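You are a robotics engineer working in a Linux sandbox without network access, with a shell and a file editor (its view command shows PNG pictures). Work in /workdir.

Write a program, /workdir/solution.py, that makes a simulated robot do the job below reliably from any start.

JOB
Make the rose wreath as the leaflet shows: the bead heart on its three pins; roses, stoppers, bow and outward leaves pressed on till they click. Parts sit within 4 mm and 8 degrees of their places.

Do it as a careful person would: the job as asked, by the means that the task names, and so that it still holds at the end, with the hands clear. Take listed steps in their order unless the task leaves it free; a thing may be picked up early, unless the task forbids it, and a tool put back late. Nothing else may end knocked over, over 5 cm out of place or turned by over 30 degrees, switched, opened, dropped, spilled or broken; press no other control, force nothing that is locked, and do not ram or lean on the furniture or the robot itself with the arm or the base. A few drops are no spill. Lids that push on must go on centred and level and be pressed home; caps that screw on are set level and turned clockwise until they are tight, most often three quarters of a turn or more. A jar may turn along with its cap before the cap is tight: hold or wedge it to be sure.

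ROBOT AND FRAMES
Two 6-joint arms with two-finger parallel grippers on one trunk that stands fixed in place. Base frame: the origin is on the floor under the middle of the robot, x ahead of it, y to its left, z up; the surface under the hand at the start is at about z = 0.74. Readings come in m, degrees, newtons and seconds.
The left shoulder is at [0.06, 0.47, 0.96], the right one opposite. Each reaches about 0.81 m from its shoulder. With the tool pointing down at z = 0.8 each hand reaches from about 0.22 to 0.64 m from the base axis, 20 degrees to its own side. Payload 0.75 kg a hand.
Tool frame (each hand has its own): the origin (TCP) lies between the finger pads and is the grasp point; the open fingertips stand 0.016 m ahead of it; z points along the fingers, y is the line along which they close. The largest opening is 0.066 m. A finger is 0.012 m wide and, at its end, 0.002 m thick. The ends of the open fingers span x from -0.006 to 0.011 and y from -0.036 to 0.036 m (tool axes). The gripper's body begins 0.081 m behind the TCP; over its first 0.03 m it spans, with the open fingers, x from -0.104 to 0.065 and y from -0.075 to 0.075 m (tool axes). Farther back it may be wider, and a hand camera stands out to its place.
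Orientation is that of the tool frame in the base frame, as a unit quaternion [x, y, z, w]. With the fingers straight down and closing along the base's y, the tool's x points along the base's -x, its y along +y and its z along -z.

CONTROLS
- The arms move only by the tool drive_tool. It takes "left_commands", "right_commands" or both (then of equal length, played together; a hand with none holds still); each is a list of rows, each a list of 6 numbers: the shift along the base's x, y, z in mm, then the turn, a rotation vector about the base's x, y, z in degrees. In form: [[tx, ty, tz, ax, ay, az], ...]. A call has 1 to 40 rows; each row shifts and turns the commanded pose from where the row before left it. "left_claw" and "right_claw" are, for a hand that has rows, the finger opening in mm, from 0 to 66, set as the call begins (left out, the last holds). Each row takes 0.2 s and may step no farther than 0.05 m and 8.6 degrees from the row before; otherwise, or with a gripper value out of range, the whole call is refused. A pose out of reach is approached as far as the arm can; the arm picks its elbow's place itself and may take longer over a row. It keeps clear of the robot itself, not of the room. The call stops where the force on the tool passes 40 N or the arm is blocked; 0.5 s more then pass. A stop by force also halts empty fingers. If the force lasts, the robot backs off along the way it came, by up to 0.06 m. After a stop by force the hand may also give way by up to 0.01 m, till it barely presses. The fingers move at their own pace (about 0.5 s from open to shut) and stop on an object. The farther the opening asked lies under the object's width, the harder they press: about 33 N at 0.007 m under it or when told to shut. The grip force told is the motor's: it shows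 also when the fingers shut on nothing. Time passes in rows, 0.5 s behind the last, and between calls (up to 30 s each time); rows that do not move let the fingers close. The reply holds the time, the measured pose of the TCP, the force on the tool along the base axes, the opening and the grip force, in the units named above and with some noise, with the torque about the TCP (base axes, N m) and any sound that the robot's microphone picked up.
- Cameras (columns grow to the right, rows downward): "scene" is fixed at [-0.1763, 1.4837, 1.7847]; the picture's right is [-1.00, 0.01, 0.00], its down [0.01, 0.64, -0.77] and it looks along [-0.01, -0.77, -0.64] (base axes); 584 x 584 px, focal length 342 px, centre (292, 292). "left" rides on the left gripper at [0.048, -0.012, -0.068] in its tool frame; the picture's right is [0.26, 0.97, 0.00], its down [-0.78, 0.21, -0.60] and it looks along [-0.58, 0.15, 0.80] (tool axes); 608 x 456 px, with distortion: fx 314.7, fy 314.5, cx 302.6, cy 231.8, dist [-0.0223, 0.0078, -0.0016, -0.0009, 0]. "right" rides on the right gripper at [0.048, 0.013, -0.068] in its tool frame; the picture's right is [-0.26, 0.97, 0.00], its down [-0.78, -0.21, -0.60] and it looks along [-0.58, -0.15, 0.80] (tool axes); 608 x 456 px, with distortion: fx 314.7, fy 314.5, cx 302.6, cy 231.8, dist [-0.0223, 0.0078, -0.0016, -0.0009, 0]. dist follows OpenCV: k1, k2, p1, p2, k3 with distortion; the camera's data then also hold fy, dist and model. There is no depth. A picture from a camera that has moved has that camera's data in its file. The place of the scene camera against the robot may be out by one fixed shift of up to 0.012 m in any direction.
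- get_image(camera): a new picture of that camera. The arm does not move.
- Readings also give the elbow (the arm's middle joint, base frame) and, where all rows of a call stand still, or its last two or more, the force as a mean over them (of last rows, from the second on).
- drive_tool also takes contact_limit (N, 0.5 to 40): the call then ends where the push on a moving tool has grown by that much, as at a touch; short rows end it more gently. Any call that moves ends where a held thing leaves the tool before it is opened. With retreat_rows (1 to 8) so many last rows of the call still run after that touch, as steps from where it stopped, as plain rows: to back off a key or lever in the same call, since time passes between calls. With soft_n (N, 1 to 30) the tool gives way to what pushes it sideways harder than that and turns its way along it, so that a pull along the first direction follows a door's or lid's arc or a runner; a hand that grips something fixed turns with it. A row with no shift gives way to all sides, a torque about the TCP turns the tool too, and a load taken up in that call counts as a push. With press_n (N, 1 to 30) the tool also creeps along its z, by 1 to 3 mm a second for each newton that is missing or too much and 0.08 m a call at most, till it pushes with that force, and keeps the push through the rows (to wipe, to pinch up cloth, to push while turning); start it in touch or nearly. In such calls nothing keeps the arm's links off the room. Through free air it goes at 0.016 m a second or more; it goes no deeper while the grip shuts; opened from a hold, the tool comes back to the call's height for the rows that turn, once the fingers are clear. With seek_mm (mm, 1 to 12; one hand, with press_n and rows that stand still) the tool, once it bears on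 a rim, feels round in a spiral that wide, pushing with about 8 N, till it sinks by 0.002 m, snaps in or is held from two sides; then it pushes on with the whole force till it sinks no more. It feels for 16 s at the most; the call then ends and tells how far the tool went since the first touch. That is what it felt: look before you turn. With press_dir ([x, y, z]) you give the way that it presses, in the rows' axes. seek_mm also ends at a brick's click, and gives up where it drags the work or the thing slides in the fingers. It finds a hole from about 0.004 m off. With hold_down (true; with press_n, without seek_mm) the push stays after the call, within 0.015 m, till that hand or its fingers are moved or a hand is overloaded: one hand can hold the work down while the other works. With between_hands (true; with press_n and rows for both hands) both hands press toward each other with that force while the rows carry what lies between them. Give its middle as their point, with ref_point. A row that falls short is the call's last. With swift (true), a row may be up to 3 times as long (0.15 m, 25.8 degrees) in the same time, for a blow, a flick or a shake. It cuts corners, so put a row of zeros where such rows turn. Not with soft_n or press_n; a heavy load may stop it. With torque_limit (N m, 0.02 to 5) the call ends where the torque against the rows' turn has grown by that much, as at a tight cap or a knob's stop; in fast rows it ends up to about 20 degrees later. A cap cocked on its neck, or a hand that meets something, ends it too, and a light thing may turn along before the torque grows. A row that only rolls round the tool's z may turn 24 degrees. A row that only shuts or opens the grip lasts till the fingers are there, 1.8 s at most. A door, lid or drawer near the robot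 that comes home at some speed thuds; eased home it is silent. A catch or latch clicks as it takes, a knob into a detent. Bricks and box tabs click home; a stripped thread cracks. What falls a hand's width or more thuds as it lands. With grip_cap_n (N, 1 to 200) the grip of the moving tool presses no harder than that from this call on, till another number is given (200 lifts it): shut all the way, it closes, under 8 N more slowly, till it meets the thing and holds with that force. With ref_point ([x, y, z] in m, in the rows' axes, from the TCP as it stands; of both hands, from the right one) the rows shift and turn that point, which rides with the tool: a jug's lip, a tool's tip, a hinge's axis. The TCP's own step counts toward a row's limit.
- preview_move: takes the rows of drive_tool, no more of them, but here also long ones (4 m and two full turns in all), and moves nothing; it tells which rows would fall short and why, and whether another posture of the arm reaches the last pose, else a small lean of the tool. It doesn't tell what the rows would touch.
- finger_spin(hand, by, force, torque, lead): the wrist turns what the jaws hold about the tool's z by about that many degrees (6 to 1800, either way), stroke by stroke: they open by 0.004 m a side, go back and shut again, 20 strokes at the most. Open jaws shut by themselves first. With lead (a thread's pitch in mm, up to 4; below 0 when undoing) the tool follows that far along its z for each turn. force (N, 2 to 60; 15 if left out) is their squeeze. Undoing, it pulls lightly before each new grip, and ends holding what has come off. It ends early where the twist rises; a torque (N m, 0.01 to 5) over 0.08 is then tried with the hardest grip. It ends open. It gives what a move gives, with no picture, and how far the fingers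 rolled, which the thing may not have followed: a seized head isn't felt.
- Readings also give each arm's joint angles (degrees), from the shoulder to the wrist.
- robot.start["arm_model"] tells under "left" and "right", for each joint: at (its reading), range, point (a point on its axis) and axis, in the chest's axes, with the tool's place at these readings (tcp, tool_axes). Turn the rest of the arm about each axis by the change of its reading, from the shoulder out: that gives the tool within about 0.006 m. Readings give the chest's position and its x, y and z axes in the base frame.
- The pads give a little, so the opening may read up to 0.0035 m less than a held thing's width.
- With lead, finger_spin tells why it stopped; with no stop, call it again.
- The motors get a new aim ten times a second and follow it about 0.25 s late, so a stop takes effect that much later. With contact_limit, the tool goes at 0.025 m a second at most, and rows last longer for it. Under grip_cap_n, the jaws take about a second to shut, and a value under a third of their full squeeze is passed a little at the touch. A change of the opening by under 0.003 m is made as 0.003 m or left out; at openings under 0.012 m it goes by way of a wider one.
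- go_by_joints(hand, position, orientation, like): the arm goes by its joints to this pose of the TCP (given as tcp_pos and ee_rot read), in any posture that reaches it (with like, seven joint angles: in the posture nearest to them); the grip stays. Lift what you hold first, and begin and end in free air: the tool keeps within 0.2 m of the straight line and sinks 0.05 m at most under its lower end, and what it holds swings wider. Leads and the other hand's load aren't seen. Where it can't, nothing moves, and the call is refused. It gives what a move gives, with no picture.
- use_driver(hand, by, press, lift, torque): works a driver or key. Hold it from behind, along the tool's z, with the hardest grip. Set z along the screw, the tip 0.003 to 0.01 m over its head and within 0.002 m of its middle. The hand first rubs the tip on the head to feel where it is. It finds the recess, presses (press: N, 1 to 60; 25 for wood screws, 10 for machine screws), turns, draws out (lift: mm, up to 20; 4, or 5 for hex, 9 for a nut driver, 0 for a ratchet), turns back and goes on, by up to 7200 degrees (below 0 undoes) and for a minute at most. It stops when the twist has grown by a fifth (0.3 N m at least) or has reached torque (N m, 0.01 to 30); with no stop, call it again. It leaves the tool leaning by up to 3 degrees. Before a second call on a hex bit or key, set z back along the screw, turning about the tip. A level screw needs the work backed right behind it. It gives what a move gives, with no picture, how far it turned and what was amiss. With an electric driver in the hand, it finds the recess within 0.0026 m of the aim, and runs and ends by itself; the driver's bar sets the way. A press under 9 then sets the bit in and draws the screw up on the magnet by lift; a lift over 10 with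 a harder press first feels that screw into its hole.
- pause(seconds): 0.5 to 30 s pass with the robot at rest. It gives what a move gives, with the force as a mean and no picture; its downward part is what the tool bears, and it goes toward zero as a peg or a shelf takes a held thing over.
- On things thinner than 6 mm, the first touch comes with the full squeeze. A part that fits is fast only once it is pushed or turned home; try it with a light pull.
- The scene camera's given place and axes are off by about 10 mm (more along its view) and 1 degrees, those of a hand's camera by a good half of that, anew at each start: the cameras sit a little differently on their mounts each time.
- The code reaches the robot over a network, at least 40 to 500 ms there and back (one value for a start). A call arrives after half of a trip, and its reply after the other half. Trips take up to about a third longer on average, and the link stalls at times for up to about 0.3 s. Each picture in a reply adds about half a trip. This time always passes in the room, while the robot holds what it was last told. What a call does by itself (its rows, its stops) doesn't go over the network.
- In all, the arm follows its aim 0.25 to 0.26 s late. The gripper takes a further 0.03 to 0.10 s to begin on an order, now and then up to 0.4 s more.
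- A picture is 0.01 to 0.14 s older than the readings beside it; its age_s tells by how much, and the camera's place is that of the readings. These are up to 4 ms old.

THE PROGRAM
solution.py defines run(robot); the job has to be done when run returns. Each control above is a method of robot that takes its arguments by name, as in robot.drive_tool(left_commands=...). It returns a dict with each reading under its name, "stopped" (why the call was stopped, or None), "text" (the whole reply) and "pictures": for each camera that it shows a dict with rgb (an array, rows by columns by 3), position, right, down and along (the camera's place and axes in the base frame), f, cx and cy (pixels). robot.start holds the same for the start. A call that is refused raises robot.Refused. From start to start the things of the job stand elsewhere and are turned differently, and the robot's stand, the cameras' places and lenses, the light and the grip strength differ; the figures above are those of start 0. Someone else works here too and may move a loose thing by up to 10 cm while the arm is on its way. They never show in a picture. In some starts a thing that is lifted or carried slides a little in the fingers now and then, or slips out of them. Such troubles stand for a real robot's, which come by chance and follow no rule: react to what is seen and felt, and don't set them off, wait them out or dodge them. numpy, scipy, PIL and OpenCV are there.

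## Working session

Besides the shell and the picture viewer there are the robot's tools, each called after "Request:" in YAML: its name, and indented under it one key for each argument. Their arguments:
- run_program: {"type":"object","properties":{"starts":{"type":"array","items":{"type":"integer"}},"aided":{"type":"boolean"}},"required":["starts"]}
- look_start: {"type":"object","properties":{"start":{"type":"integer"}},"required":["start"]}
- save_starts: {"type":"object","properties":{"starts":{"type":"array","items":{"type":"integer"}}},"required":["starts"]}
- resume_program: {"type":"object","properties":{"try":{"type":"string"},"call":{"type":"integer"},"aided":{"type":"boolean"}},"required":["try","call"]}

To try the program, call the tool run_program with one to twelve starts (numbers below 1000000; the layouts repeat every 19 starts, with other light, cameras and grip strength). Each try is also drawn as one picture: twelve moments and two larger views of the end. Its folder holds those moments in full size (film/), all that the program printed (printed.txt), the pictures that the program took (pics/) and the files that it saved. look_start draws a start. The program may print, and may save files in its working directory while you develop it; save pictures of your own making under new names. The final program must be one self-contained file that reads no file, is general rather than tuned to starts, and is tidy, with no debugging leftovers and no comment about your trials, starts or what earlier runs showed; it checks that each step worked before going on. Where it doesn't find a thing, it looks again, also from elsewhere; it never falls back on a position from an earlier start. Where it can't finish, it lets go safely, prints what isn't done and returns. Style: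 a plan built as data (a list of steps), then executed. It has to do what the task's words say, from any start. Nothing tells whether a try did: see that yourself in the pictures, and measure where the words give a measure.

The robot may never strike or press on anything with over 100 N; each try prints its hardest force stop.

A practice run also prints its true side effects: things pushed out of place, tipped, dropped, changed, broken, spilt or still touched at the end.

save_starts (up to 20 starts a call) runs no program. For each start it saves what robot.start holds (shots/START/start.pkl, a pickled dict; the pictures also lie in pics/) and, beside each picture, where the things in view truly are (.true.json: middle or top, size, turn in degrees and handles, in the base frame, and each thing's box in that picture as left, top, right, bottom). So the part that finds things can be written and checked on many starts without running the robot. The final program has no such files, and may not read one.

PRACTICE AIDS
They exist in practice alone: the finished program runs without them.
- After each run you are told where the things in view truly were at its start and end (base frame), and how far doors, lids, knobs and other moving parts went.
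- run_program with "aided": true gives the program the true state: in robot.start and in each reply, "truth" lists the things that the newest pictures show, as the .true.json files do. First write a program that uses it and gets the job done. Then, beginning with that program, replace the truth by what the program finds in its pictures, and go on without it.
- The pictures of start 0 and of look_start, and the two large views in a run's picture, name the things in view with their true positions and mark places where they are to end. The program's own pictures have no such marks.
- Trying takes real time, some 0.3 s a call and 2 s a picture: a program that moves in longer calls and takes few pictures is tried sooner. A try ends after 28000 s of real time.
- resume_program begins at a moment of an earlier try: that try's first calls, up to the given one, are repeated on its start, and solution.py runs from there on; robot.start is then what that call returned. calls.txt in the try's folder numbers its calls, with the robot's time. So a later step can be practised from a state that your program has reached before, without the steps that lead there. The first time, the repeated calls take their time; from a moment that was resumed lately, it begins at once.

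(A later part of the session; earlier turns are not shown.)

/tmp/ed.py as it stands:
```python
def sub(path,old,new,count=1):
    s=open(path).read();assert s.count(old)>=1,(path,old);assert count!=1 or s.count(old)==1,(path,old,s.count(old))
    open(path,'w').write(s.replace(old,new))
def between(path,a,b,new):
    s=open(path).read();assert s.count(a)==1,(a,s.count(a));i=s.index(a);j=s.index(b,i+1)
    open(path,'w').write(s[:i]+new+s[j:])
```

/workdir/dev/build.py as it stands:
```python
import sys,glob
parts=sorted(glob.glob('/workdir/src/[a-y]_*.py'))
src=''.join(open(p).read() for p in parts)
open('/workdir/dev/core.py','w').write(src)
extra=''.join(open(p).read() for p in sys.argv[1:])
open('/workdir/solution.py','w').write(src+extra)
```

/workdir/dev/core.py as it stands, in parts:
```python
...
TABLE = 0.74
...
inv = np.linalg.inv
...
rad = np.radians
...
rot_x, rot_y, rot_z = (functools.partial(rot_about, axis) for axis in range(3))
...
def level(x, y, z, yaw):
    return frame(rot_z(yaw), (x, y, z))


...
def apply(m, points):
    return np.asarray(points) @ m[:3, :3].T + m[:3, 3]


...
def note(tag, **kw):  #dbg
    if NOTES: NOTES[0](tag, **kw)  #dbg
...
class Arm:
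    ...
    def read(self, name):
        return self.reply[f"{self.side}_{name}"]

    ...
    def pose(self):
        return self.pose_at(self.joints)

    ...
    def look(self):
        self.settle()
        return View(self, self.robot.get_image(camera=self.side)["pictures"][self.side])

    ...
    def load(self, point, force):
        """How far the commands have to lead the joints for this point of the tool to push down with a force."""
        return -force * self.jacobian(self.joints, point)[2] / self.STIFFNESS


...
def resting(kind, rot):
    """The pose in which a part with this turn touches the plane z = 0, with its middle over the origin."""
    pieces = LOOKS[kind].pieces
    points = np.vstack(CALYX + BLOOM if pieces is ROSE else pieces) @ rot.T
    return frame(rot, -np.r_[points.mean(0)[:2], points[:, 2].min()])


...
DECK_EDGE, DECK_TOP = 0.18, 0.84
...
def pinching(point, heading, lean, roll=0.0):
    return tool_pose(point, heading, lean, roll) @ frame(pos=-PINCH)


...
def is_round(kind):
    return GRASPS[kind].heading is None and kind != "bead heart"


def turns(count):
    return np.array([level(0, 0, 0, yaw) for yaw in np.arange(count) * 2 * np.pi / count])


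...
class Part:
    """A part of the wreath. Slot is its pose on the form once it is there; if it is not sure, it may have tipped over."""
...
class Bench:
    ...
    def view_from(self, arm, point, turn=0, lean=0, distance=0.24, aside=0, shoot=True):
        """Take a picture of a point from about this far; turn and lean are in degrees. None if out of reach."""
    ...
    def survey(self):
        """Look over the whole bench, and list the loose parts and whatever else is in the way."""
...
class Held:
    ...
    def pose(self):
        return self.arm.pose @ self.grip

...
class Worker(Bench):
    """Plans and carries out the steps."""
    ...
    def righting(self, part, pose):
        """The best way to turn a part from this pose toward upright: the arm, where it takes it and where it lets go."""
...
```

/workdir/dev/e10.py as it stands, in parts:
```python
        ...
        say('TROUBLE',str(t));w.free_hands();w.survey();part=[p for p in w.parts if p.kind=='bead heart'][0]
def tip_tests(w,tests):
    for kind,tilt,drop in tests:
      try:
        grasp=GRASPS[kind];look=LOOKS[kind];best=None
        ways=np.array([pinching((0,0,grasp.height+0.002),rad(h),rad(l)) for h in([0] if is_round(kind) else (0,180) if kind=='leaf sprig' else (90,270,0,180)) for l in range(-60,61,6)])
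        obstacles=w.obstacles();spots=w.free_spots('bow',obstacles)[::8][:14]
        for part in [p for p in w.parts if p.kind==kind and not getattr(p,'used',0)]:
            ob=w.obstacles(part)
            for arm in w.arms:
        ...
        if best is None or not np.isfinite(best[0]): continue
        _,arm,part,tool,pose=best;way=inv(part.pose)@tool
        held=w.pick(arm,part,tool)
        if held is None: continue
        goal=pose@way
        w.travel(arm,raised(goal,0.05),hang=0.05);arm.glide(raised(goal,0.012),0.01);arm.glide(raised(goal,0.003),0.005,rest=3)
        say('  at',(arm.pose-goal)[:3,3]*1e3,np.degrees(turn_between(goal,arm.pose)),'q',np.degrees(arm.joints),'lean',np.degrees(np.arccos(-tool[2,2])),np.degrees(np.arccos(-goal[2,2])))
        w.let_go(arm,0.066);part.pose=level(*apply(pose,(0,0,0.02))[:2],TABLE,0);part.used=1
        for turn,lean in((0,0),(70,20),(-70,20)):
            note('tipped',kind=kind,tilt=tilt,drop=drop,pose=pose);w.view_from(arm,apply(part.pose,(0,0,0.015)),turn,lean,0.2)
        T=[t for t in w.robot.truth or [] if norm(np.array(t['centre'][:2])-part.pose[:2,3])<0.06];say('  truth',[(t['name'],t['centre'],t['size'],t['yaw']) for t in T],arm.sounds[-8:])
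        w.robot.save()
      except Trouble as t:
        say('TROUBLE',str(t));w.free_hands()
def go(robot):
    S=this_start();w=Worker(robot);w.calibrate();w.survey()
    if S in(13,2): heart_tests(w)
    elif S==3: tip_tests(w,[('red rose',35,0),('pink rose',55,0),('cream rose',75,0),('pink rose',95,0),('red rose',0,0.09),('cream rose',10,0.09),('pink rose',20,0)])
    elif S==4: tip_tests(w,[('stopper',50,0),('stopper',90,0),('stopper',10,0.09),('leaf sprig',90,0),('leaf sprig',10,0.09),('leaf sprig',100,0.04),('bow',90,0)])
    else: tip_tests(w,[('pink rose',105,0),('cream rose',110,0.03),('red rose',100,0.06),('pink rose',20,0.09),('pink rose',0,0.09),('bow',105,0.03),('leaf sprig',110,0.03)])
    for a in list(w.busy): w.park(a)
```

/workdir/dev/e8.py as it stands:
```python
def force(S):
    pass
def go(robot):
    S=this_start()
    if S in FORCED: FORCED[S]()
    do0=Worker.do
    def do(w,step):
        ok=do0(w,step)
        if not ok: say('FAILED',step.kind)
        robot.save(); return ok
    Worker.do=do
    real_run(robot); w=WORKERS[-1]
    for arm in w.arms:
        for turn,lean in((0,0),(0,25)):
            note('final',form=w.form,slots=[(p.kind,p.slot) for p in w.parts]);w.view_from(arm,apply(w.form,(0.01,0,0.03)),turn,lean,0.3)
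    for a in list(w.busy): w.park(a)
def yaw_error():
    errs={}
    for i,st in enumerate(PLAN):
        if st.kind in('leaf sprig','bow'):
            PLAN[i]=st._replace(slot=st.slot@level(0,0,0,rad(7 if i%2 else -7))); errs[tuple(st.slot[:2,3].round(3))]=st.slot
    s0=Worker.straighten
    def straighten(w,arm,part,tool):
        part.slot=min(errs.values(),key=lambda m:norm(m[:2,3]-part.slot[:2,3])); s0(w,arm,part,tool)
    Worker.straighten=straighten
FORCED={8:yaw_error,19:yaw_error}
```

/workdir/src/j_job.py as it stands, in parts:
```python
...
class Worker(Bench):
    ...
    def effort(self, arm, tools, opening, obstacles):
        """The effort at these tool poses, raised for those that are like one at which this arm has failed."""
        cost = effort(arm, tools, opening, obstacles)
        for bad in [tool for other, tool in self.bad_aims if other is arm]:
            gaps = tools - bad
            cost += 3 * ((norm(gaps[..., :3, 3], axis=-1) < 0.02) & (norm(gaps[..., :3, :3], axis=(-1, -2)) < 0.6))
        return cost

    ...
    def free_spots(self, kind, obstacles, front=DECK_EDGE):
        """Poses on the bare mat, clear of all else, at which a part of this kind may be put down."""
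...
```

```bash
cd /workdir && python3 - <<'E'
s=open('dev/e8.py').read()
s=s[:s.index('def yaw_error')]
t=open('dev/e10.py').read()
t=t[t.index('def tip_tests'):t.index('def go(')]
t=t.replace('''        for turn,lean in((0,0),(70,20),(-70,20)):
            note('tipped',kind=kind,tilt=tilt,drop=drop,pose=pose);w.view_from(arm,apply(part.pose,(0,0,0.015)),turn,lean,0.2)
''','')
s+=t+'''def tipping(tests):
    def f():
        c0=Worker.calibrate
        def calibrate(w):
            c0(w);w.survey();tip_tests(w,tests)
        Worker.calibrate=calibrate
    return f
FORCED={22:tipping([('red rose',75,0),('cream rose',110,0.03),('stopper',90,0)]),23:tipping([('pink rose',110,0.03),('cream rose',60,0),('stopper',110,0.005),('red rose',110,0.03)]),24:tipping([('pink rose',55,0),('cream rose',108,0.03),('stopper',50,0)])}
'''
open('dev/e8.py','w').write(s)
E
python3 dev/build.py dev/rec.py dev/e8.py && python3 -m pyflakes solution.py 2>/dev/null | head; cat > /tmp/t.py <<'E'
import sys;sys.path.insert(0,'dev')
from lg import *
import core,time
b=pickle.load(open('/tmp/w017_start13.pkl','rb'));b.parts=[Part(p.kind,p.pose) for p in b.parts]
for p in b.parts:
    if is_round(p.kind) and p.kind!='pink rose':
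        for tilt in p.look.tilts[1:]:
            for yaw in(0,100) if tilt<180 else (0,):
                print(p.kind,p.pose[:2,3].round(2),tilt,yaw,end='')
                try: b.righting(p,p.pose@level(0,0,0,rad(yaw))@resting(p.kind,rot_x(rad(tilt))))
                except Trouble as t: pass
E
time python3 /tmp/t.py | sed 's/np.float64//g'
```

```text
red rose [ 0.24 -0.24] 62 0   righting inf [(54.0), (116.0)] [[236.0, -238.0], [276.0, -20.0]]
red rose [ 0.24 -0.24] 62 100   righting 0.47 [(18.0), (44.0)] [[240.0, -243.0], [280.0, -244.0]]
red rose [ 0.24 -0.24] 180 0   righting 2.69 [(48.0), (52.0)] [[245.0, -244.0], [310.0, -204.0]]
red rose [ 0.57 -0.19] 62 0   righting 0.98 [(18.0), (44.0)] [[566.0, -199.0], [328.0, -212.0]]
red rose [ 0.57 -0.19] 62 100   righting 3.17 [(0.0), (62.0)] [[572.0, -193.0], [300.0, -204.0]]
red rose [ 0.57 -0.19] 180 0   righting 6.81 [(42.0), (58.0)] [[560.0, -188.0], [295.0, -204.0]]
cream rose [ 0.34 -0.29] 62 0   righting 1.62 [(0.0), (62.0)] [[336.0, -298.0], [316.0, -268.0]]
cream rose [ 0.34 -0.29] 62 100   righting 0.25 [(36.0), (26.0)] [[348.0, -290.0], [562.0, -109.0]]
cream rose [ 0.34 -0.29] 180 0   righting 1.62 [(54.0), (46.0)] [[338.0, -286.0], [326.0, -216.0]]
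cream rose [ 0.58 -0.28] 62 0   righting 1.05 [(18.0), (44.0)] [[578.0, -285.0], [328.0, -212.0]]
cream rose [ 0.58 -0.28] 62 100   righting 2.31 [(6.0), (56.0)] [[585.0, -279.0], [299.0, -204.0]]
cream rose [ 0.58 -0.28] 180 0   righting 6.84 [(42.0), (58.0)] [[578.0, -289.0], [295.0, -204.0]]
cream rose [ 0.25 -0.15] 62 0   righting 1.49 [(6.0), (56.0)] [[252.0, -161.0], [308.0, -213.0]]
cream rose [ 0.25 -0.15] 62 100   righting 0.52 [(18.0), (44.0)] [[256.0, -153.0], [312.0, -212.0]]
cream rose [ 0.25 -0.15] 180 0   righting 1.98 [(48.0), (52.0)] [[254.0, -145.0], [308.0, -186.0]]
stopper [0.52 0.28] 90 0   righting 7.25 [(36.0), (54.0)] [[518.0, 264.0], [285.0, 228.0]]
stopper [0.52 0.28] 90 100   righting inf [(54.0), (144.0)] [[513.0, 275.0], [276.0, -22.0]]
stopper [0.52 0.28] 180 0   righting 18.73 [(48.0), (52.0)] [[518.0, 285.0], [316.0, -76.0]]
stopper [0.57 0.3 ] 90 0   righting 18.98 [(30.0), (60.0)] [[566.0, 285.0], [285.0, 233.0]]
stopper [0.57 0.3 ] 90 100   righting inf [(54.0), (144.0)] [[561.0, 295.0], [276.0, -22.0]]
stopper [0.57 0.3 ] 180 0   righting 20.46 [(54.0), (46.0)] [[568.0, 302.0], [564.0, 78.0]]
stopper [0.43 0.35] 90 0   righting 6.83 [(48.0), (42.0)] [[426.0, 342.0], [282.0, 218.0]]
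stopper [0.43 0.35] 90 100   righting 2.69 [(48.0), (42.0)] [[436.0, 354.0], [282.0, 218.0]]
stopper [0.43 0.35] 180 0   righting 13.1 [(48.0), (52.0)] [[432.0, 358.0], [316.0, -76.0]]
real	0m7.165s
user	0m6.579s
sys	0m0.600s
```

```bash
cd /workdir && python3 - <<'E'
import sys;sys.path.insert(0,'/tmp')
from ed import *
J='src/j_job.py'
between(J,'    def righting(self, part, pose):','        cost, *best = min(options','''    def righting(self, part, pose):
        """The best way to turn a part from this pose toward upright, or else to bring it where that can be done.

        Returns the arm, and its tool's poses for taking the part and for letting it go."""
        tilt, axis = np.arccos(pose[2, 2]), np.arctan2(pose[1, 0], pose[0, 0])
        point = np.maximum(apply(pose, (0, 0, part.grasp.height)), (-np.inf, -np.inf, TABLE + 0.0115))
        ways = inv(pose) @ [pinching(point, axis + rad(side), rad(lean)) for side in (90, -90) for lean in range(-54, 55, 6)]
        takes = pose @ turns(24 if tilt > rad(170) else 1)[:, None] @ ways
        obstacles, options = self.obstacles(part), []
        spots = (self.free_spots(part.kind, obstacles, DECK_EDGE + 0.09)[::3, None] @ turns(12)).reshape(-1, 4, 4)
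        for arm, (turn, extra) in itertools.product(self.arms if len(spots) else [], ((100, 0), (0, 14))):
            puts = spots[:, None] @ resting(part.kind, rot_x(max(tilt - rad(turn), 0))) @ ways
            take, put = (self.effort(arm, tools, part.grasp.opening, obstacles) for tools in (takes, puts))
            costs = take.min(0) + put.min(0) + extra
            way = costs.argmin()
            options.append((costs[way], arm, takes[take[:, way].argmin(), way], puts[put[:, way].argmin(), way]))
''')
E
python3 dev/build.py dev/rec.py dev/e8.py;python3 /tmp/t.py | sed 's/np.float64//g' | awk '$0 ~ /righting (inf|1[0-9]|2[0-9])/'
```

```text
red rose [ 0.24 -0.24] 62 0   righting inf [(54.0), (116.0)] [[236.0, -238.0], [276.0, -20.0]]
stopper [0.52 0.28] 90 100   righting 14.0 [(0.0), (0.0)] [[519.0, 276.0], [275.0, 229.0]]
stopper [0.52 0.28] 180 0   righting 14.0 [(0.0), (0.0)] [[521.0, 276.0], [277.0, 226.0]]
stopper [0.57 0.3 ] 90 0   righting 14.0 [(0.0), (0.0)] [[566.0, 295.0], [275.0, 229.0]]
stopper [0.57 0.3 ] 90 100   righting 14.0 [(0.0), (0.0)] [[567.0, 296.0], [275.0, 229.0]]
stopper [0.57 0.3 ] 180 0   righting 14.0 [(0.0), (0.0)] [[564.0, 298.0], [277.0, 226.0]]
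stopper [0.43 0.35] 180 0   righting 13.1 [(48.0), (52.0)] [[432.0, 358.0], [316.0, -76.0]]
```

Request:
run_program:
  starts: [20,22,23,24,25,26,28,29,32,34,36,37]

```text
start 20: the program ran to its end; ended at 1322 s after 722 calls; force stops 0; side effects: none; picture: runs/019_start20/film.png
truly, at the start (base frame, m): pegged heart form middle [0.392, -0.03, 0.762], turned -90.0 degrees; leaf sprig middle [0.255, 0.224, 0.75], turned -85.0 degrees; leaf sprig middle [0.278, 0.097, 0.75], turned -130.0 degrees; leaf sprig middle [0.572, 0.328, 0.75], turned -7.0 degrees; leaf sprig middle [0.706, 0.455, 0.75], turned -48.0 degrees; eyelet bead heart middle [0.372, 0.332, 0.747], turned -90.0 degrees; cream silk rose middle [0.334, -0.337, 0.76], turned -75.0 degrees; cream silk rose middle [0.545, -0.384, 0.76], turned 67.0 degrees; pink silk rose middle [0.502, -0.303, 0.76], turned -175.0 degrees; pink silk rose middle [0.426, -0.271, 0.76], turned 47.0 degrees; red silk rose middle [0.542, -0.474, 0.76], turned 153.0 degrees; red silk rose middle [0.601, -0.196, 0.76], turned 38.0 degrees; pink silk rose middle [0.334, -0.254, 0.76], turned -117.0 degrees; pink silk rose middle [0.251, -0.376, 0.76], turned -109.0 degrees; pink silk rose middle [0.246, -0.451, 0.76], turned 5.0 degrees; pink silk rose middle [0.47, -0.426, 0.76], turned 1.0 degrees
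truly, at the end (base frame, m): pegged heart form middle [0.394, -0.029, 0.762], turned -89.0 degrees; leaf sprig middle [0.416, 0.141, 0.774], turned 13.0 degrees; leaf sprig middle [0.546, -0.131, 0.774], turned -115.0 degrees; leaf sprig middle [0.542, 0.079, 0.774], turned -74.0 degrees; leaf sprig middle [0.425, -0.198, 0.774], turned 169.0 degrees; eyelet bead heart middle [0.395, -0.03, 0.771], turned -89.0 degrees; cream silk rose middle [0.324, -0.03, 0.784], turned -159.0 degrees; cream silk rose middle [0.467, -0.063, 0.784], turned 141.0 degrees; cream silk rose middle [0.466, 0.009, 0.784], turned 101.0 degrees; pink silk rose middle [0.365, -0.001, 0.784], turned -114.0 degrees; pink silk rose middle [0.366, -0.057, 0.784], turned 16.0 degrees; red silk rose middle [0.414, -0.001, 0.784], turned -154.0 degrees; red silk rose middle [0.415, -0.055, 0.784], turned 64.0 degrees; pink silk rose middle [0.461, 0.064, 0.784], turned 82.0 degrees; pink silk rose middle [0.464, -0.118, 0.784], turned 141.0 degrees; pink silk rose middle [0.41, 0.052, 0.784], turned -70.0 degrees

start 22: the program ran to its end; ended at 1602 s after 919 calls; force stops 2, the hardest at 48 N; side effects: none; picture: runs/019_start22/film.png
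truly, at the start (base frame, m): pegged heart form middle [0.392, 0.07, 0.762], turned -90.0 degrees; leaf sprig middle [0.352, 0.399, 0.75], turned -108.0 degrees; leaf sprig middle [0.305, 0.189, 0.75], turned -101.0 degrees; leaf sprig middle [0.636, 0.54, 0.75], turned 14.0 degrees; leaf sprig middle [0.573, 0.425, 0.75], turned -90.0 degrees; eyelet bead heart middle [0.37, 0.408, 0.747], turned -90.0 degrees; cream silk rose middle [0.429, -0.146, 0.76], turned -80.0 degrees; cream silk rose middle [0.25, -0.233, 0.76], turned 95.0 degrees; cream silk rose middle [0.529, -0.189, 0.76], turned 88.0 degrees; pink silk rose middle [0.597, -0.284, 0.76], turned 150.0 degrees; pink silk rose middle [0.633, -0.183, 0.76], turned -17.0 degrees; red silk rose middle [0.288, -0.315, 0.76], turned 160.0 degrees; red silk rose middle [0.372, -0.38, 0.76], turned -81.0 degrees; pink silk rose middle [0.339, -0.167, 0.76], turned -118.0 degrees; pink silk rose middle [0.258, -0.145, 0.76], turned -2.0 degrees; pink silk rose middle [0.44, -0.228, 0.76], turned 159.0 degrees
truly, at the end (base frame, m): pegged heart form middle [0.394, 0.072, 0.762], turned -90.0 degrees; leaf sprig middle [0.418, 0.241, 0.774], turned 11.0 degrees; leaf sprig middle [0.423, -0.097, 0.774], turned 168.0 degrees; leaf sprig middle [0.544, -0.031, 0.774], turned -111.0 degrees; leaf sprig middle [0.542, 0.18, 0.774], turned -67.0 degrees; eyelet bead heart middle [0.396, 0.073, 0.771], turned -90.0 degrees; cream silk rose middle [0.467, 0.036, 0.784], turned -96.0 degrees; cream silk rose middle [0.323, 0.072, 0.784], turned -24.0 degrees; cream silk rose middle [0.466, 0.108, 0.784], turned -145.0 degrees; pink silk rose middle [0.463, -0.019, 0.784], turned 160.0 degrees; pink silk rose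 middle [0.462, 0.163, 0.784], turned 16.0 degrees; red silk rose middle [0.414, 0.099, 0.784], turned 51.0 degrees; red silk rose middle [0.415, 0.045, 0.784], turned 175.0 degrees; pink silk rose middle [0.366, 0.044, 0.784], turned -175.0 degrees; pink silk rose middle [0.365, 0.1, 0.784], turned 116.0 degrees; pink silk rose middle [0.411, 0.152, 0.784], turned 0.0 degrees

start 23: the program ran to its end; ended at 2052 s after 1056 calls; force stops 1, the hardest at 63 N; side effects: none; picture: runs/019_start23/film.png
truly, at the start (base frame, m): pegged heart form middle [0.392, 0.07, 0.762], turned -90.0 degrees; leaf sprig middle [0.255, 0.32, 0.75], turned -80.0 degrees; leaf sprig middle [0.327, 0.215, 0.75], turned -84.0 degrees; leaf sprig middle [0.577, 0.466, 0.75], turned 90.0 degrees; leaf sprig middle [0.536, 0.309, 0.75], turned 84.0 degrees; eyelet bead heart middle [0.356, 0.415, 0.747], turned -89.0 degrees; cream silk rose middle [0.515, -0.327, 0.76], turned 85.0 degrees; cream silk rose middle [0.323, -0.151, 0.76], turned 156.0 degrees; cream silk rose middle [0.467, -0.176, 0.76], turned 166.0 degrees; pink silk rose middle [0.298, -0.282, 0.76], turned 71.0 degrees; pink silk rose middle [0.394, -0.22, 0.76], turned 94.0 degrees; red silk rose middle [0.336, -0.359, 0.76], turned 154.0 degrees; red silk rose middle [0.602, -0.284, 0.76], turned 101.0 degrees; pink silk rose middle [0.552, -0.167, 0.76], turned -25.0 degrees; pink silk rose middle [0.521, -0.252, 0.76], turned 114.0 degrees; pink silk rose middle [0.443, -0.293, 0.76], turned 171.0 degrees
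truly, at the end (base frame, m): pegged heart form middle [0.389, 0.068, 0.762], turned -89.0 degrees; leaf sprig middle [0.419, -0.101, 0.774], turned 170.0 degrees; leaf sprig middle [0.537, 0.177, 0.774], turned -67.0 degrees; leaf sprig middle [0.412, 0.238, 0.774], turned 12.0 degrees; leaf sprig middle [0.541, -0.033, 0.774], turned -110.0 degrees; eyelet bead heart middle [0.39, 0.069, 0.771], turned -89.0 degrees; cream silk rose middle [0.462, 0.033, 0.784], turned -63.0 degrees; cream silk rose middle [0.319, 0.068, 0.784], turned -45.0 degrees; cream silk rose middle [0.461, 0.105, 0.784], turned -155.0 degrees; pink silk rose middle [0.459, -0.022, 0.784], turned -19.0 degrees; pink silk rose middle [0.408, -0.012, 0.784], turned 121.0 degrees; red silk rose middle [0.41, 0.041, 0.784], turned -150.0 degrees; red silk rose middle [0.41, 0.095, 0.784], turned 141.0 degrees; pink silk rose middle [0.406, 0.148, 0.784], turned 15.0 degrees; pink silk rose middle [0.361, 0.096, 0.784], turned 129.0 degrees; pink silk rose middle [0.361, 0.04, 0.784], turned 140.0 degrees

start 24: the program ran to its end; ended at 2639 s after 1261 calls; force stops 5, the hardest at 51 N; side effects: none; picture: runs/019_start24/film.png
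truly, at the start (base frame, m): pegged heart form middle [0.392, 0.07, 0.762], turned -90.0 degrees; leaf sprig middle [0.243, 0.331, 0.75], turned -92.0 degrees; leaf sprig middle [0.253, 0.176, 0.75], turned -113.0 degrees; leaf sprig middle [0.561, 0.541, 0.75], turned -53.0 degrees; leaf sprig middle [0.562, 0.356, 0.75], turned 14.0 degrees; eyelet bead heart middle [0.354, 0.424, 0.747], turned -87.0 degrees; cream silk rose middle [0.349, -0.191, 0.76], turned -107.0 degrees; cream silk rose middle [0.256, -0.156, 0.76], turned -40.0 degrees; cream silk rose middle [0.355, -0.398, 0.76], turned -125.0 degrees; pink silk rose middle [0.255, -0.239, 0.76], turned 43.0 degrees; pink silk rose middle [0.465, -0.151, 0.76], turned 86.0 degrees; red silk rose middle [0.254, -0.337, 0.76], turned 104.0 degrees; red silk rose middle [0.439, -0.271, 0.76], turned -30.0 degrees; pink silk rose middle [0.596, -0.338, 0.76], turned -10.0 degrees; pink silk rose middle [0.548, -0.228, 0.76], turned -4.0 degrees; pink silk rose middle [0.351, -0.285, 0.76], turned -38.0 degrees
truly, at the end (base frame, m): pegged heart form middle [0.399, 0.062, 0.762], turned -92.0 degrees; leaf sprig middle [0.243, 0.331, 0.75], turned -92.0 degrees; leaf sprig middle [0.253, 0.176, 0.75], turned -113.0 degrees; leaf sprig middle [0.561, 0.541, 0.75], turned -53.0 degrees; leaf sprig middle [0.562, 0.356, 0.75], turned 14.0 degrees; eyelet bead heart middle [0.402, 0.062, 0.771], turned -92.0 degrees; cream silk rose middle [0.471, 0.024, 0.784], turned 83.0 degrees; cream silk rose middle [0.329, 0.064, 0.784], turned -38.0 degrees; cream silk rose middle [0.473, 0.096, 0.784], turned 132.0 degrees; pink silk rose middle [0.465, -0.031, 0.784], turned -60.0 degrees; pink silk rose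 middle [0.42, 0.141, 0.784], turned 73.0 degrees; red silk rose middle [0.419, 0.034, 0.784], turned -21.0 degrees; red silk rose middle [0.421, 0.088, 0.784], turned -152.0 degrees; pink silk rose middle [0.414, -0.019, 0.784], turned 33.0 degrees; pink silk rose middle [0.372, 0.091, 0.784], turned 8.0 degrees; pink silk rose middle [0.471, 0.151, 0.784], turned -1.0 degrees

start 25: the program ran to its end; ended at 1235 s after 775 calls; force stops 0; side effects: none; picture: runs/019_start25/film.png
truly, at the start (base frame, m): pegged heart form middle [0.392, 0.07, 0.762], turned -90.0 degrees; leaf sprig middle [0.251, 0.328, 0.75], turned -87.0 degrees; leaf sprig middle [0.294, 0.219, 0.75], turned -63.0 degrees; leaf sprig middle [0.548, 0.531, 0.75], turned -16.0 degrees; leaf sprig middle [0.598, 0.251, 0.75], turned 164.0 degrees; eyelet bead heart middle [0.37, 0.408, 0.747], turned -90.0 degrees; cream silk rose middle [0.345, -0.26, 0.76], turned 1.0 degrees; cream silk rose middle [0.482, -0.231, 0.76], turned 5.0 degrees; cream silk rose middle [0.565, -0.254, 0.76], turned -30.0 degrees; pink silk rose middle [0.399, -0.35, 0.76], turned 106.0 degrees; red silk rose middle [0.307, -0.324, 0.76], turned 176.0 degrees; red silk rose middle [0.594, -0.166, 0.76], turned 5.0 degrees; pink silk rose middle [0.308, -0.152, 0.76], turned -91.0 degrees; pink silk rose middle [0.646, -0.324, 0.76], turned 62.0 degrees; pink silk rose middle [0.397, -0.172, 0.76], turned -59.0 degrees; pink silk rose middle [0.501, -0.355, 0.76], turned 57.0 degrees
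truly, at the end (base frame, m): pegged heart form middle [0.393, 0.07, 0.762], turned -87.0 degrees; leaf sprig middle [0.41, 0.24, 0.774], turned 15.0 degrees; leaf sprig middle [0.537, 0.183, 0.774], turned -66.0 degrees; leaf sprig middle [0.547, -0.028, 0.774], turned -112.0 degrees; leaf sprig middle [0.428, -0.098, 0.774], turned 170.0 degrees; eyelet bead heart middle [0.394, 0.071, 0.771], turned -88.0 degrees; cream silk rose middle [0.322, 0.067, 0.784], turned 174.0 degrees; cream silk rose middle [0.467, 0.037, 0.784], turned 14.0 degrees; cream silk rose middle [0.464, 0.109, 0.784], turned -68.0 degrees; pink silk rose middle [0.457, 0.164, 0.784], turned 111.0 degrees; pink silk rose middle [0.465, -0.018, 0.784], turned -137.0 degrees; red silk rose middle [0.415, 0.044, 0.784], turned -22.0 degrees; red silk rose middle [0.412, 0.098, 0.784], turned 34.0 degrees; pink silk rose middle [0.407, 0.151, 0.784], turned -61.0 degrees; pink silk rose middle [0.363, 0.097, 0.784], turned 98.0 degrees; pink silk rose middle [0.366, 0.041, 0.784], turned -83.0 degrees

start 26: the program ran to its end; ended at 1227 s after 756 calls; force stops 0; side effects: none; picture: runs/019_start26/film.png
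truly, at the start (base frame, m): pegged heart form middle [0.392, 0.07, 0.762], turned -90.0 degrees; leaf sprig middle [0.27, 0.332, 0.75], turned -83.0 degrees; leaf sprig middle [0.267, 0.223, 0.75], turned -122.0 degrees; leaf sprig middle [0.608, 0.237, 0.75], turned 142.0 degrees; leaf sprig middle [0.559, 0.525, 0.75], turned 44.0 degrees; eyelet bead heart middle [0.361, 0.414, 0.747], turned -91.0 degrees; cream silk rose middle [0.346, -0.242, 0.76], turned -98.0 degrees; cream silk rose middle [0.566, -0.163, 0.76], turned -22.0 degrees; cream silk rose middle [0.379, -0.344, 0.76], turned 152.0 degrees; pink silk rose middle [0.62, -0.245, 0.76], turned -106.0 degrees; red silk rose middle [0.515, -0.329, 0.76], turned 97.0 degrees; red silk rose middle [0.458, -0.228, 0.76], turned 172.0 degrees; pink silk rose middle [0.297, -0.161, 0.76], turned -34.0 degrees; pink silk rose middle [0.538, -0.262, 0.76], turned -168.0 degrees; pink silk rose middle [0.455, -0.162, 0.76], turned -86.0 degrees; red stopper middle [0.419, 0.455, 0.75], turned -102.0 degrees
truly, at the end (base frame, m): pegged heart form middle [0.39, 0.071, 0.762], turned -89.0 degrees; leaf sprig middle [0.54, -0.033, 0.774], turned -119.0 degrees; leaf sprig middle [0.413, 0.241, 0.774], turned 11.0 degrees; leaf sprig middle [0.421, -0.098, 0.774], turned 170.0 degrees; leaf sprig middle [0.537, 0.18, 0.774], turned -67.0 degrees; eyelet bead heart middle [0.391, 0.071, 0.771], turned -89.0 degrees; cream silk rose middle [0.462, 0.108, 0.784], turned -175.0 degrees; cream silk rose middle [0.463, 0.036, 0.784], turned -33.0 degrees; cream silk rose middle [0.319, 0.07, 0.784], turned 47.0 degrees; pink silk rose middle [0.406, 0.152, 0.784], turned -10.0 degrees; pink silk rose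 middle [0.457, 0.163, 0.784], turned -130.0 degrees; red silk rose middle [0.411, 0.045, 0.784], turned 138.0 degrees; red silk rose middle [0.41, 0.099, 0.784], turned -9.0 degrees; pink silk rose middle [0.408, -0.008, 0.784], turned -34.0 degrees; pink silk rose middle [0.362, 0.043, 0.784], turned 166.0 degrees; pink silk rose middle [0.46, -0.019, 0.784], turned -2.0 degrees

start 28: the program ran to its end; ended at 1193 s after 724 calls; force stops 0; side effects: none; picture: runs/019_start28/film.png
truly, at the start (base frame, m): pegged heart form middle [0.392, 0.07, 0.762], turned -90.0 degrees; leaf sprig middle [0.297, 0.294, 0.75], turned -82.0 degrees; leaf sprig middle [0.27, 0.158, 0.75], turned -80.0 degrees; leaf sprig middle [0.603, 0.535, 0.75], turned 24.0 degrees; leaf sprig middle [0.565, 0.427, 0.75], turned -44.0 degrees; eyelet bead heart middle [0.357, 0.423, 0.747], turned -85.0 degrees; cream silk rose middle [0.342, -0.219, 0.76], turned -80.0 degrees; cream silk rose middle [0.268, -0.174, 0.76], turned 48.0 degrees; cream silk rose middle [0.542, -0.344, 0.76], turned -52.0 degrees; pink silk rose middle [0.378, -0.407, 0.76], turned 24.0 degrees; pink silk rose middle [0.637, -0.204, 0.76], turned -133.0 degrees; red silk rose middle [0.248, -0.382, 0.76], turned -45.0 degrees; red silk rose middle [0.555, -0.242, 0.76], turned 90.0 degrees; pink silk rose middle [0.364, -0.145, 0.76], turned -65.0 degrees; pink silk rose middle [0.591, -0.093, 0.76], turned -101.0 degrees; pink silk rose middle [0.339, -0.299, 0.76], turned 74.0 degrees
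truly, at the end (base frame, m): pegged heart form middle [0.391, 0.069, 0.762], turned -91.0 degrees; leaf sprig middle [0.542, 0.174, 0.774], turned -69.0 degrees; leaf sprig middle [0.419, 0.238, 0.774], turned 10.0 degrees; leaf sprig middle [0.54, -0.037, 0.774], turned -114.0 degrees; leaf sprig middle [0.416, -0.101, 0.774], turned 165.0 degrees; eyelet bead heart middle [0.393, 0.07, 0.771], turned -91.0 degrees; cream silk rose middle [0.321, 0.07, 0.784], turned -60.0 degrees; cream silk rose middle [0.464, 0.104, 0.784], turned 111.0 degrees; cream silk rose middle [0.463, 0.032, 0.784], turned -55.0 degrees; pink silk rose middle [0.41, 0.149, 0.784], turned 34.0 degrees; pink silk rose middle [0.458, -0.023, 0.784], turned -36.0 degrees; red silk rose middle [0.411, 0.042, 0.784], turned -151.0 degrees; red silk rose middle [0.412, 0.096, 0.784], turned 119.0 degrees; pink silk rose middle [0.362, 0.042, 0.784], turned -111.0 degrees; pink silk rose middle [0.461, 0.159, 0.784], turned 31.0 degrees; pink silk rose middle [0.407, -0.011, 0.784], turned 99.0 degrees

start 29: the program ran to its end; ended at 1684 s after 945 calls; force stops 0; side effects: none; picture: runs/019_start29/film.png
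truly, at the start (base frame, m): pegged heart form middle [0.392, 0.07, 0.762], turned -90.0 degrees; leaf sprig middle [0.272, 0.334, 0.75], turned -80.0 degrees; leaf sprig middle [0.319, 0.212, 0.75], turned -115.0 degrees; leaf sprig middle [0.576, 0.523, 0.75], turned -166.0 degrees; leaf sprig middle [0.576, 0.303, 0.75], turned -76.0 degrees; eyelet bead heart middle [0.37, 0.408, 0.747], turned -90.0 degrees; cream silk rose middle [0.5, -0.229, 0.76], turned -27.0 degrees; cream silk rose middle [0.261, -0.155, 0.76], turned -43.0 degrees; cream silk rose middle [0.632, -0.36, 0.76], turned 4.0 degrees; pink silk rose middle [0.261, -0.235, 0.76], turned 51.0 degrees; pink silk rose middle [0.425, -0.147, 0.76], turned 102.0 degrees; red silk rose middle [0.404, -0.24, 0.76], turned -127.0 degrees; pink silk rose middle [0.341, -0.155, 0.76], turned -121.0 degrees; pink silk rose middle [0.505, -0.324, 0.76], turned 10.0 degrees; pink silk rose middle [0.343, -0.335, 0.76], turned 33.0 degrees; pink silk rose middle [0.421, -0.315, 0.76], turned 20.0 degrees
truly, at the end (base frame, m): pegged heart form middle [0.389, 0.067, 0.762], turned -92.0 degrees; leaf sprig middle [0.412, -0.104, 0.774], turned 166.0 degrees; leaf sprig middle [0.418, 0.235, 0.774], turned 10.0 degrees; leaf sprig middle [0.541, 0.168, 0.774], turned -73.0 degrees; leaf sprig middle [0.536, -0.041, 0.774], turned -114.0 degrees; eyelet bead heart middle [0.39, 0.068, 0.771], turned -92.0 degrees; cream silk rose middle [0.318, 0.069, 0.784], turned 147.0 degrees; cream silk rose middle [0.462, 0.101, 0.784], turned -83.0 degrees; cream silk rose middle [0.46, 0.029, 0.784], turned 13.0 degrees; pink silk rose middle [0.454, -0.026, 0.784], turned -19.0 degrees; pink silk rose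 middle [0.359, 0.039, 0.784], turned 58.0 degrees; red silk rose middle [0.408, 0.039, 0.784], turned 19.0 degrees; red silk rose middle [0.41, 0.093, 0.784], turned 98.0 degrees; pink silk rose middle [0.361, 0.095, 0.784], turned 82.0 degrees; pink silk rose middle [0.46, 0.156, 0.784], turned 153.0 degrees; pink silk rose middle [0.408, 0.146, 0.784], turned 112.0 degrees

start 32: the program ran to its end; ended at 1211 s after 755 calls; force stops 0; side effects: none; picture: runs/019_start32/film.png
truly, at the start (base frame, m): pegged heart form middle [0.392, 0.07, 0.762], turned -90.0 degrees; leaf sprig middle [0.244, 0.347, 0.75], turned -91.0 degrees; leaf sprig middle [0.311, 0.195, 0.75], turned -67.0 degrees; leaf sprig middle [0.566, 0.501, 0.75], turned -46.0 degrees; leaf sprig middle [0.564, 0.368, 0.75], turned -58.0 degrees; eyelet bead heart middle [0.372, 0.432, 0.747], turned -89.0 degrees; cream silk rose middle [0.342, -0.293, 0.76], turned -55.0 degrees; cream silk rose middle [0.256, -0.155, 0.76], turned -52.0 degrees; cream silk rose middle [0.586, -0.281, 0.76], turned -38.0 degrees; pink silk rose middle [0.247, -0.33, 0.76], turned 77.0 degrees; pink silk rose middle [0.466, -0.313, 0.76], turned -14.0 degrees; red silk rose middle [0.243, -0.241, 0.76], turned -170.0 degrees; red silk rose middle [0.574, -0.193, 0.76], turned -142.0 degrees; pink silk rose middle [0.44, -0.154, 0.76], turned 86.0 degrees; pink silk rose middle [0.49, -0.229, 0.76], turned 5.0 degrees; pink silk rose middle [0.541, -0.375, 0.76], turned -142.0 degrees
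truly, at the end (base frame, m): pegged heart form middle [0.393, 0.069, 0.762], turned -91.0 degrees; leaf sprig middle [0.419, -0.101, 0.774], turned 167.0 degrees; leaf sprig middle [0.419, 0.237, 0.774], turned 11.0 degrees; leaf sprig middle [0.542, -0.037, 0.774], turned -114.0 degrees; leaf sprig middle [0.543, 0.174, 0.774], turned -68.0 degrees; eyelet bead heart middle [0.395, 0.07, 0.771], turned -91.0 degrees; cream silk rose middle [0.322, 0.069, 0.784], turned -174.0 degrees; cream silk rose middle [0.466, 0.104, 0.784], turned 29.0 degrees; cream silk rose middle [0.465, 0.032, 0.784], turned -34.0 degrees; pink silk rose middle [0.462, 0.159, 0.784], turned 170.0 degrees; pink silk rose middle [0.41, -0.011, 0.784], turned 20.0 degrees; red silk rose middle [0.413, 0.041, 0.784], turned 55.0 degrees; red silk rose middle [0.414, 0.095, 0.784], turned -112.0 degrees; pink silk rose middle [0.365, 0.097, 0.784], turned 89.0 degrees; pink silk rose middle [0.364, 0.041, 0.784], turned -30.0 degrees; pink silk rose middle [0.46, -0.023, 0.784], turned -25.0 degrees

start 34: the program ran to its end; ended at 1379 s after 768 calls; force stops 0; side effects: none; picture: runs/019_start34/film.png
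truly, at the start (base frame, m): pegged heart form middle [0.392, 0.07, 0.762], turned -90.0 degrees; leaf sprig middle [0.255, 0.321, 0.75], turned -58.0 degrees; leaf sprig middle [0.263, 0.19, 0.75], turned -76.0 degrees; leaf sprig middle [0.583, 0.55, 0.75], turned 12.0 degrees; leaf sprig middle [0.566, 0.433, 0.75], turned -50.0 degrees; eyelet bead heart middle [0.348, 0.432, 0.747], turned -88.0 degrees; cream silk rose middle [0.488, -0.151, 0.76], turned -52.0 degrees; cream silk rose middle [0.261, -0.155, 0.76], turned -43.0 degrees; cream silk rose middle [0.568, -0.38, 0.76], turned 156.0 degrees; pink silk rose middle [0.623, -0.266, 0.76], turned 145.0 degrees; red silk rose middle [0.347, -0.341, 0.76], turned 155.0 degrees; red silk rose middle [0.373, -0.243, 0.76], turned -170.0 degrees; pink silk rose middle [0.391, -0.17, 0.76], turned -88.0 degrees; pink silk rose middle [0.613, -0.174, 0.76], turned -103.0 degrees; pink silk rose middle [0.539, -0.23, 0.76], turned 174.0 degrees; pink silk rose middle [0.482, -0.334, 0.76], turned -59.0 degrees
truly, at the end (base frame, m): pegged heart form middle [0.393, 0.072, 0.762], turned -91.0 degrees; leaf sprig middle [0.419, -0.098, 0.774], turned 168.0 degrees; leaf sprig middle [0.419, 0.241, 0.774], turned 11.0 degrees; leaf sprig middle [0.542, -0.033, 0.774], turned -113.0 degrees; leaf sprig middle [0.543, 0.177, 0.774], turned -68.0 degrees; eyelet bead heart middle [0.394, 0.073, 0.771], turned -91.0 degrees; cream silk rose middle [0.465, 0.035, 0.784], turned -75.0 degrees; cream silk rose middle [0.466, 0.107, 0.784], turned 25.0 degrees; cream silk rose middle [0.322, 0.073, 0.784], turned -152.0 degrees; pink silk rose middle [0.46, -0.02, 0.784], turned -38.0 degrees; pink silk rose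 middle [0.365, 0.1, 0.784], turned 164.0 degrees; red silk rose middle [0.413, 0.045, 0.784], turned -29.0 degrees; red silk rose middle [0.414, 0.099, 0.784], turned -4.0 degrees; pink silk rose middle [0.411, 0.152, 0.784], turned -115.0 degrees; pink silk rose middle [0.462, 0.162, 0.784], turned -101.0 degrees; pink silk rose middle [0.364, 0.044, 0.784], turned 144.0 degrees

start 36: the program ran to its end; ended at 1436 s after 794 calls; force stops 1, the hardest at 48 N; side effects: none; picture: runs/019_start36/film.png
truly, at the start (base frame, m): pegged heart form middle [0.392, 0.07, 0.762], turned -90.0 degrees; leaf sprig middle [0.252, 0.306, 0.75], turned -65.0 degrees; leaf sprig middle [0.269, 0.201, 0.75], turned -103.0 degrees; leaf sprig middle [0.55, 0.437, 0.75], turned 133.0 degrees; leaf sprig middle [0.598, 0.177, 0.75], turned -179.0 degrees; eyelet bead heart middle [0.345, 0.431, 0.747], turned -93.0 degrees; cream silk rose middle [0.64, -0.212, 0.76], turned 121.0 degrees; cream silk rose middle [0.324, -0.364, 0.76], turned 114.0 degrees; cream silk rose middle [0.411, -0.317, 0.76], turned -89.0 degrees; pink silk rose middle [0.593, -0.092, 0.76], turned -70.0 degrees; red silk rose middle [0.312, -0.235, 0.76], turned 3.0 degrees; red silk rose middle [0.647, -0.354, 0.76], turned -79.0 degrees; pink silk rose middle [0.421, -0.149, 0.76], turned -98.0 degrees; pink silk rose middle [0.49, -0.259, 0.76], turned -82.0 degrees; pink silk rose middle [0.56, -0.341, 0.76], turned 85.0 degrees; pink silk rose middle [0.523, -0.178, 0.76], turned 21.0 degrees
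truly, at the end (base frame, m): pegged heart form middle [0.39, 0.073, 0.762], turned -90.0 degrees; leaf sprig middle [0.416, 0.243, 0.774], turned 7.0 degrees; leaf sprig middle [0.541, -0.03, 0.774], turned -113.0 degrees; leaf sprig middle [0.539, 0.181, 0.774], turned -67.0 degrees; leaf sprig middle [0.419, -0.096, 0.774], turned 168.0 degrees; eyelet bead heart middle [0.392, 0.074, 0.771], turned -90.0 degrees; cream silk rose middle [0.463, 0.038, 0.784], turned 125.0 degrees; cream silk rose middle [0.32, 0.073, 0.784], turned -65.0 degrees; cream silk rose middle [0.463, 0.11, 0.784], turned 90.0 degrees; pink silk rose middle [0.459, -0.017, 0.784], turned 21.0 degrees; pink silk rose middle [0.459, 0.165, 0.784], turned 83.0 degrees; red silk rose middle [0.411, 0.046, 0.784], turned 151.0 degrees; red silk rose middle [0.411, 0.1, 0.784], turned -34.0 degrees; pink silk rose middle [0.408, -0.007, 0.784], turned -80.0 degrees; pink silk rose middle [0.362, 0.101, 0.784], turned -61.0 degrees; pink silk rose middle [0.362, 0.045, 0.784], turned 85.0 degrees

start 37: the program ran to its end; ended at 1401 s after 837 calls; force stops 0; side effects: none; picture: runs/019_start37/film.png
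truly, at the start (base frame, m): pegged heart form middle [0.392, 0.07, 0.762], turned -90.0 degrees; leaf sprig middle [0.255, 0.32, 0.75], turned -91.0 degrees; leaf sprig middle [0.278, 0.175, 0.75], turned -73.0 degrees; leaf sprig middle [0.556, 0.465, 0.75], turned -106.0 degrees; leaf sprig middle [0.551, 0.355, 0.75], turned 20.0 degrees; eyelet bead heart middle [0.37, 0.408, 0.747], turned -90.0 degrees; cream silk rose middle [0.458, -0.405, 0.76], turned -144.0 degrees; cream silk rose middle [0.316, -0.192, 0.76], turned -39.0 degrees; cream silk rose middle [0.589, -0.356, 0.76], turned -152.0 degrees; pink silk rose middle [0.591, -0.093, 0.76], turned 155.0 degrees; pink silk rose middle [0.492, -0.158, 0.76], turned -16.0 degrees; red silk rose middle [0.271, -0.299, 0.76], turned -88.0 degrees; red silk rose middle [0.64, -0.231, 0.76], turned -122.0 degrees; pink silk rose middle [0.485, -0.312, 0.76], turned 153.0 degrees; pink silk rose middle [0.4, -0.157, 0.76], turned -57.0 degrees; pink silk rose middle [0.395, -0.316, 0.76], turned 86.0 degrees
truly, at the end (base frame, m): pegged heart form middle [0.388, 0.074, 0.762], turned -90.0 degrees; leaf sprig middle [0.416, -0.095, 0.774], turned 167.0 degrees; leaf sprig middle [0.412, 0.243, 0.774], turned 12.0 degrees; leaf sprig middle [0.536, 0.182, 0.774], turned -66.0 degrees; leaf sprig middle [0.539, -0.029, 0.774], turned -111.0 degrees; eyelet bead heart middle [0.39, 0.075, 0.771], turned -90.0 degrees; cream silk rose middle [0.461, 0.038, 0.784], turned 90.0 degrees; cream silk rose middle [0.461, 0.11, 0.784], turned -34.0 degrees; cream silk rose middle [0.318, 0.074, 0.784], turned -125.0 degrees; pink silk rose middle [0.457, 0.165, 0.784], turned -92.0 degrees; pink silk rose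 middle [0.36, 0.046, 0.784], turned -62.0 degrees; red silk rose middle [0.409, 0.047, 0.784], turned 150.0 degrees; red silk rose middle [0.409, 0.101, 0.784], turned -89.0 degrees; pink silk rose middle [0.406, -0.006, 0.784], turned -170.0 degrees; pink silk rose middle [0.36, 0.102, 0.784], turned -59.0 degrees; pink silk rose middle [0.406, 0.154, 0.784], turned -145.0 degrees
```

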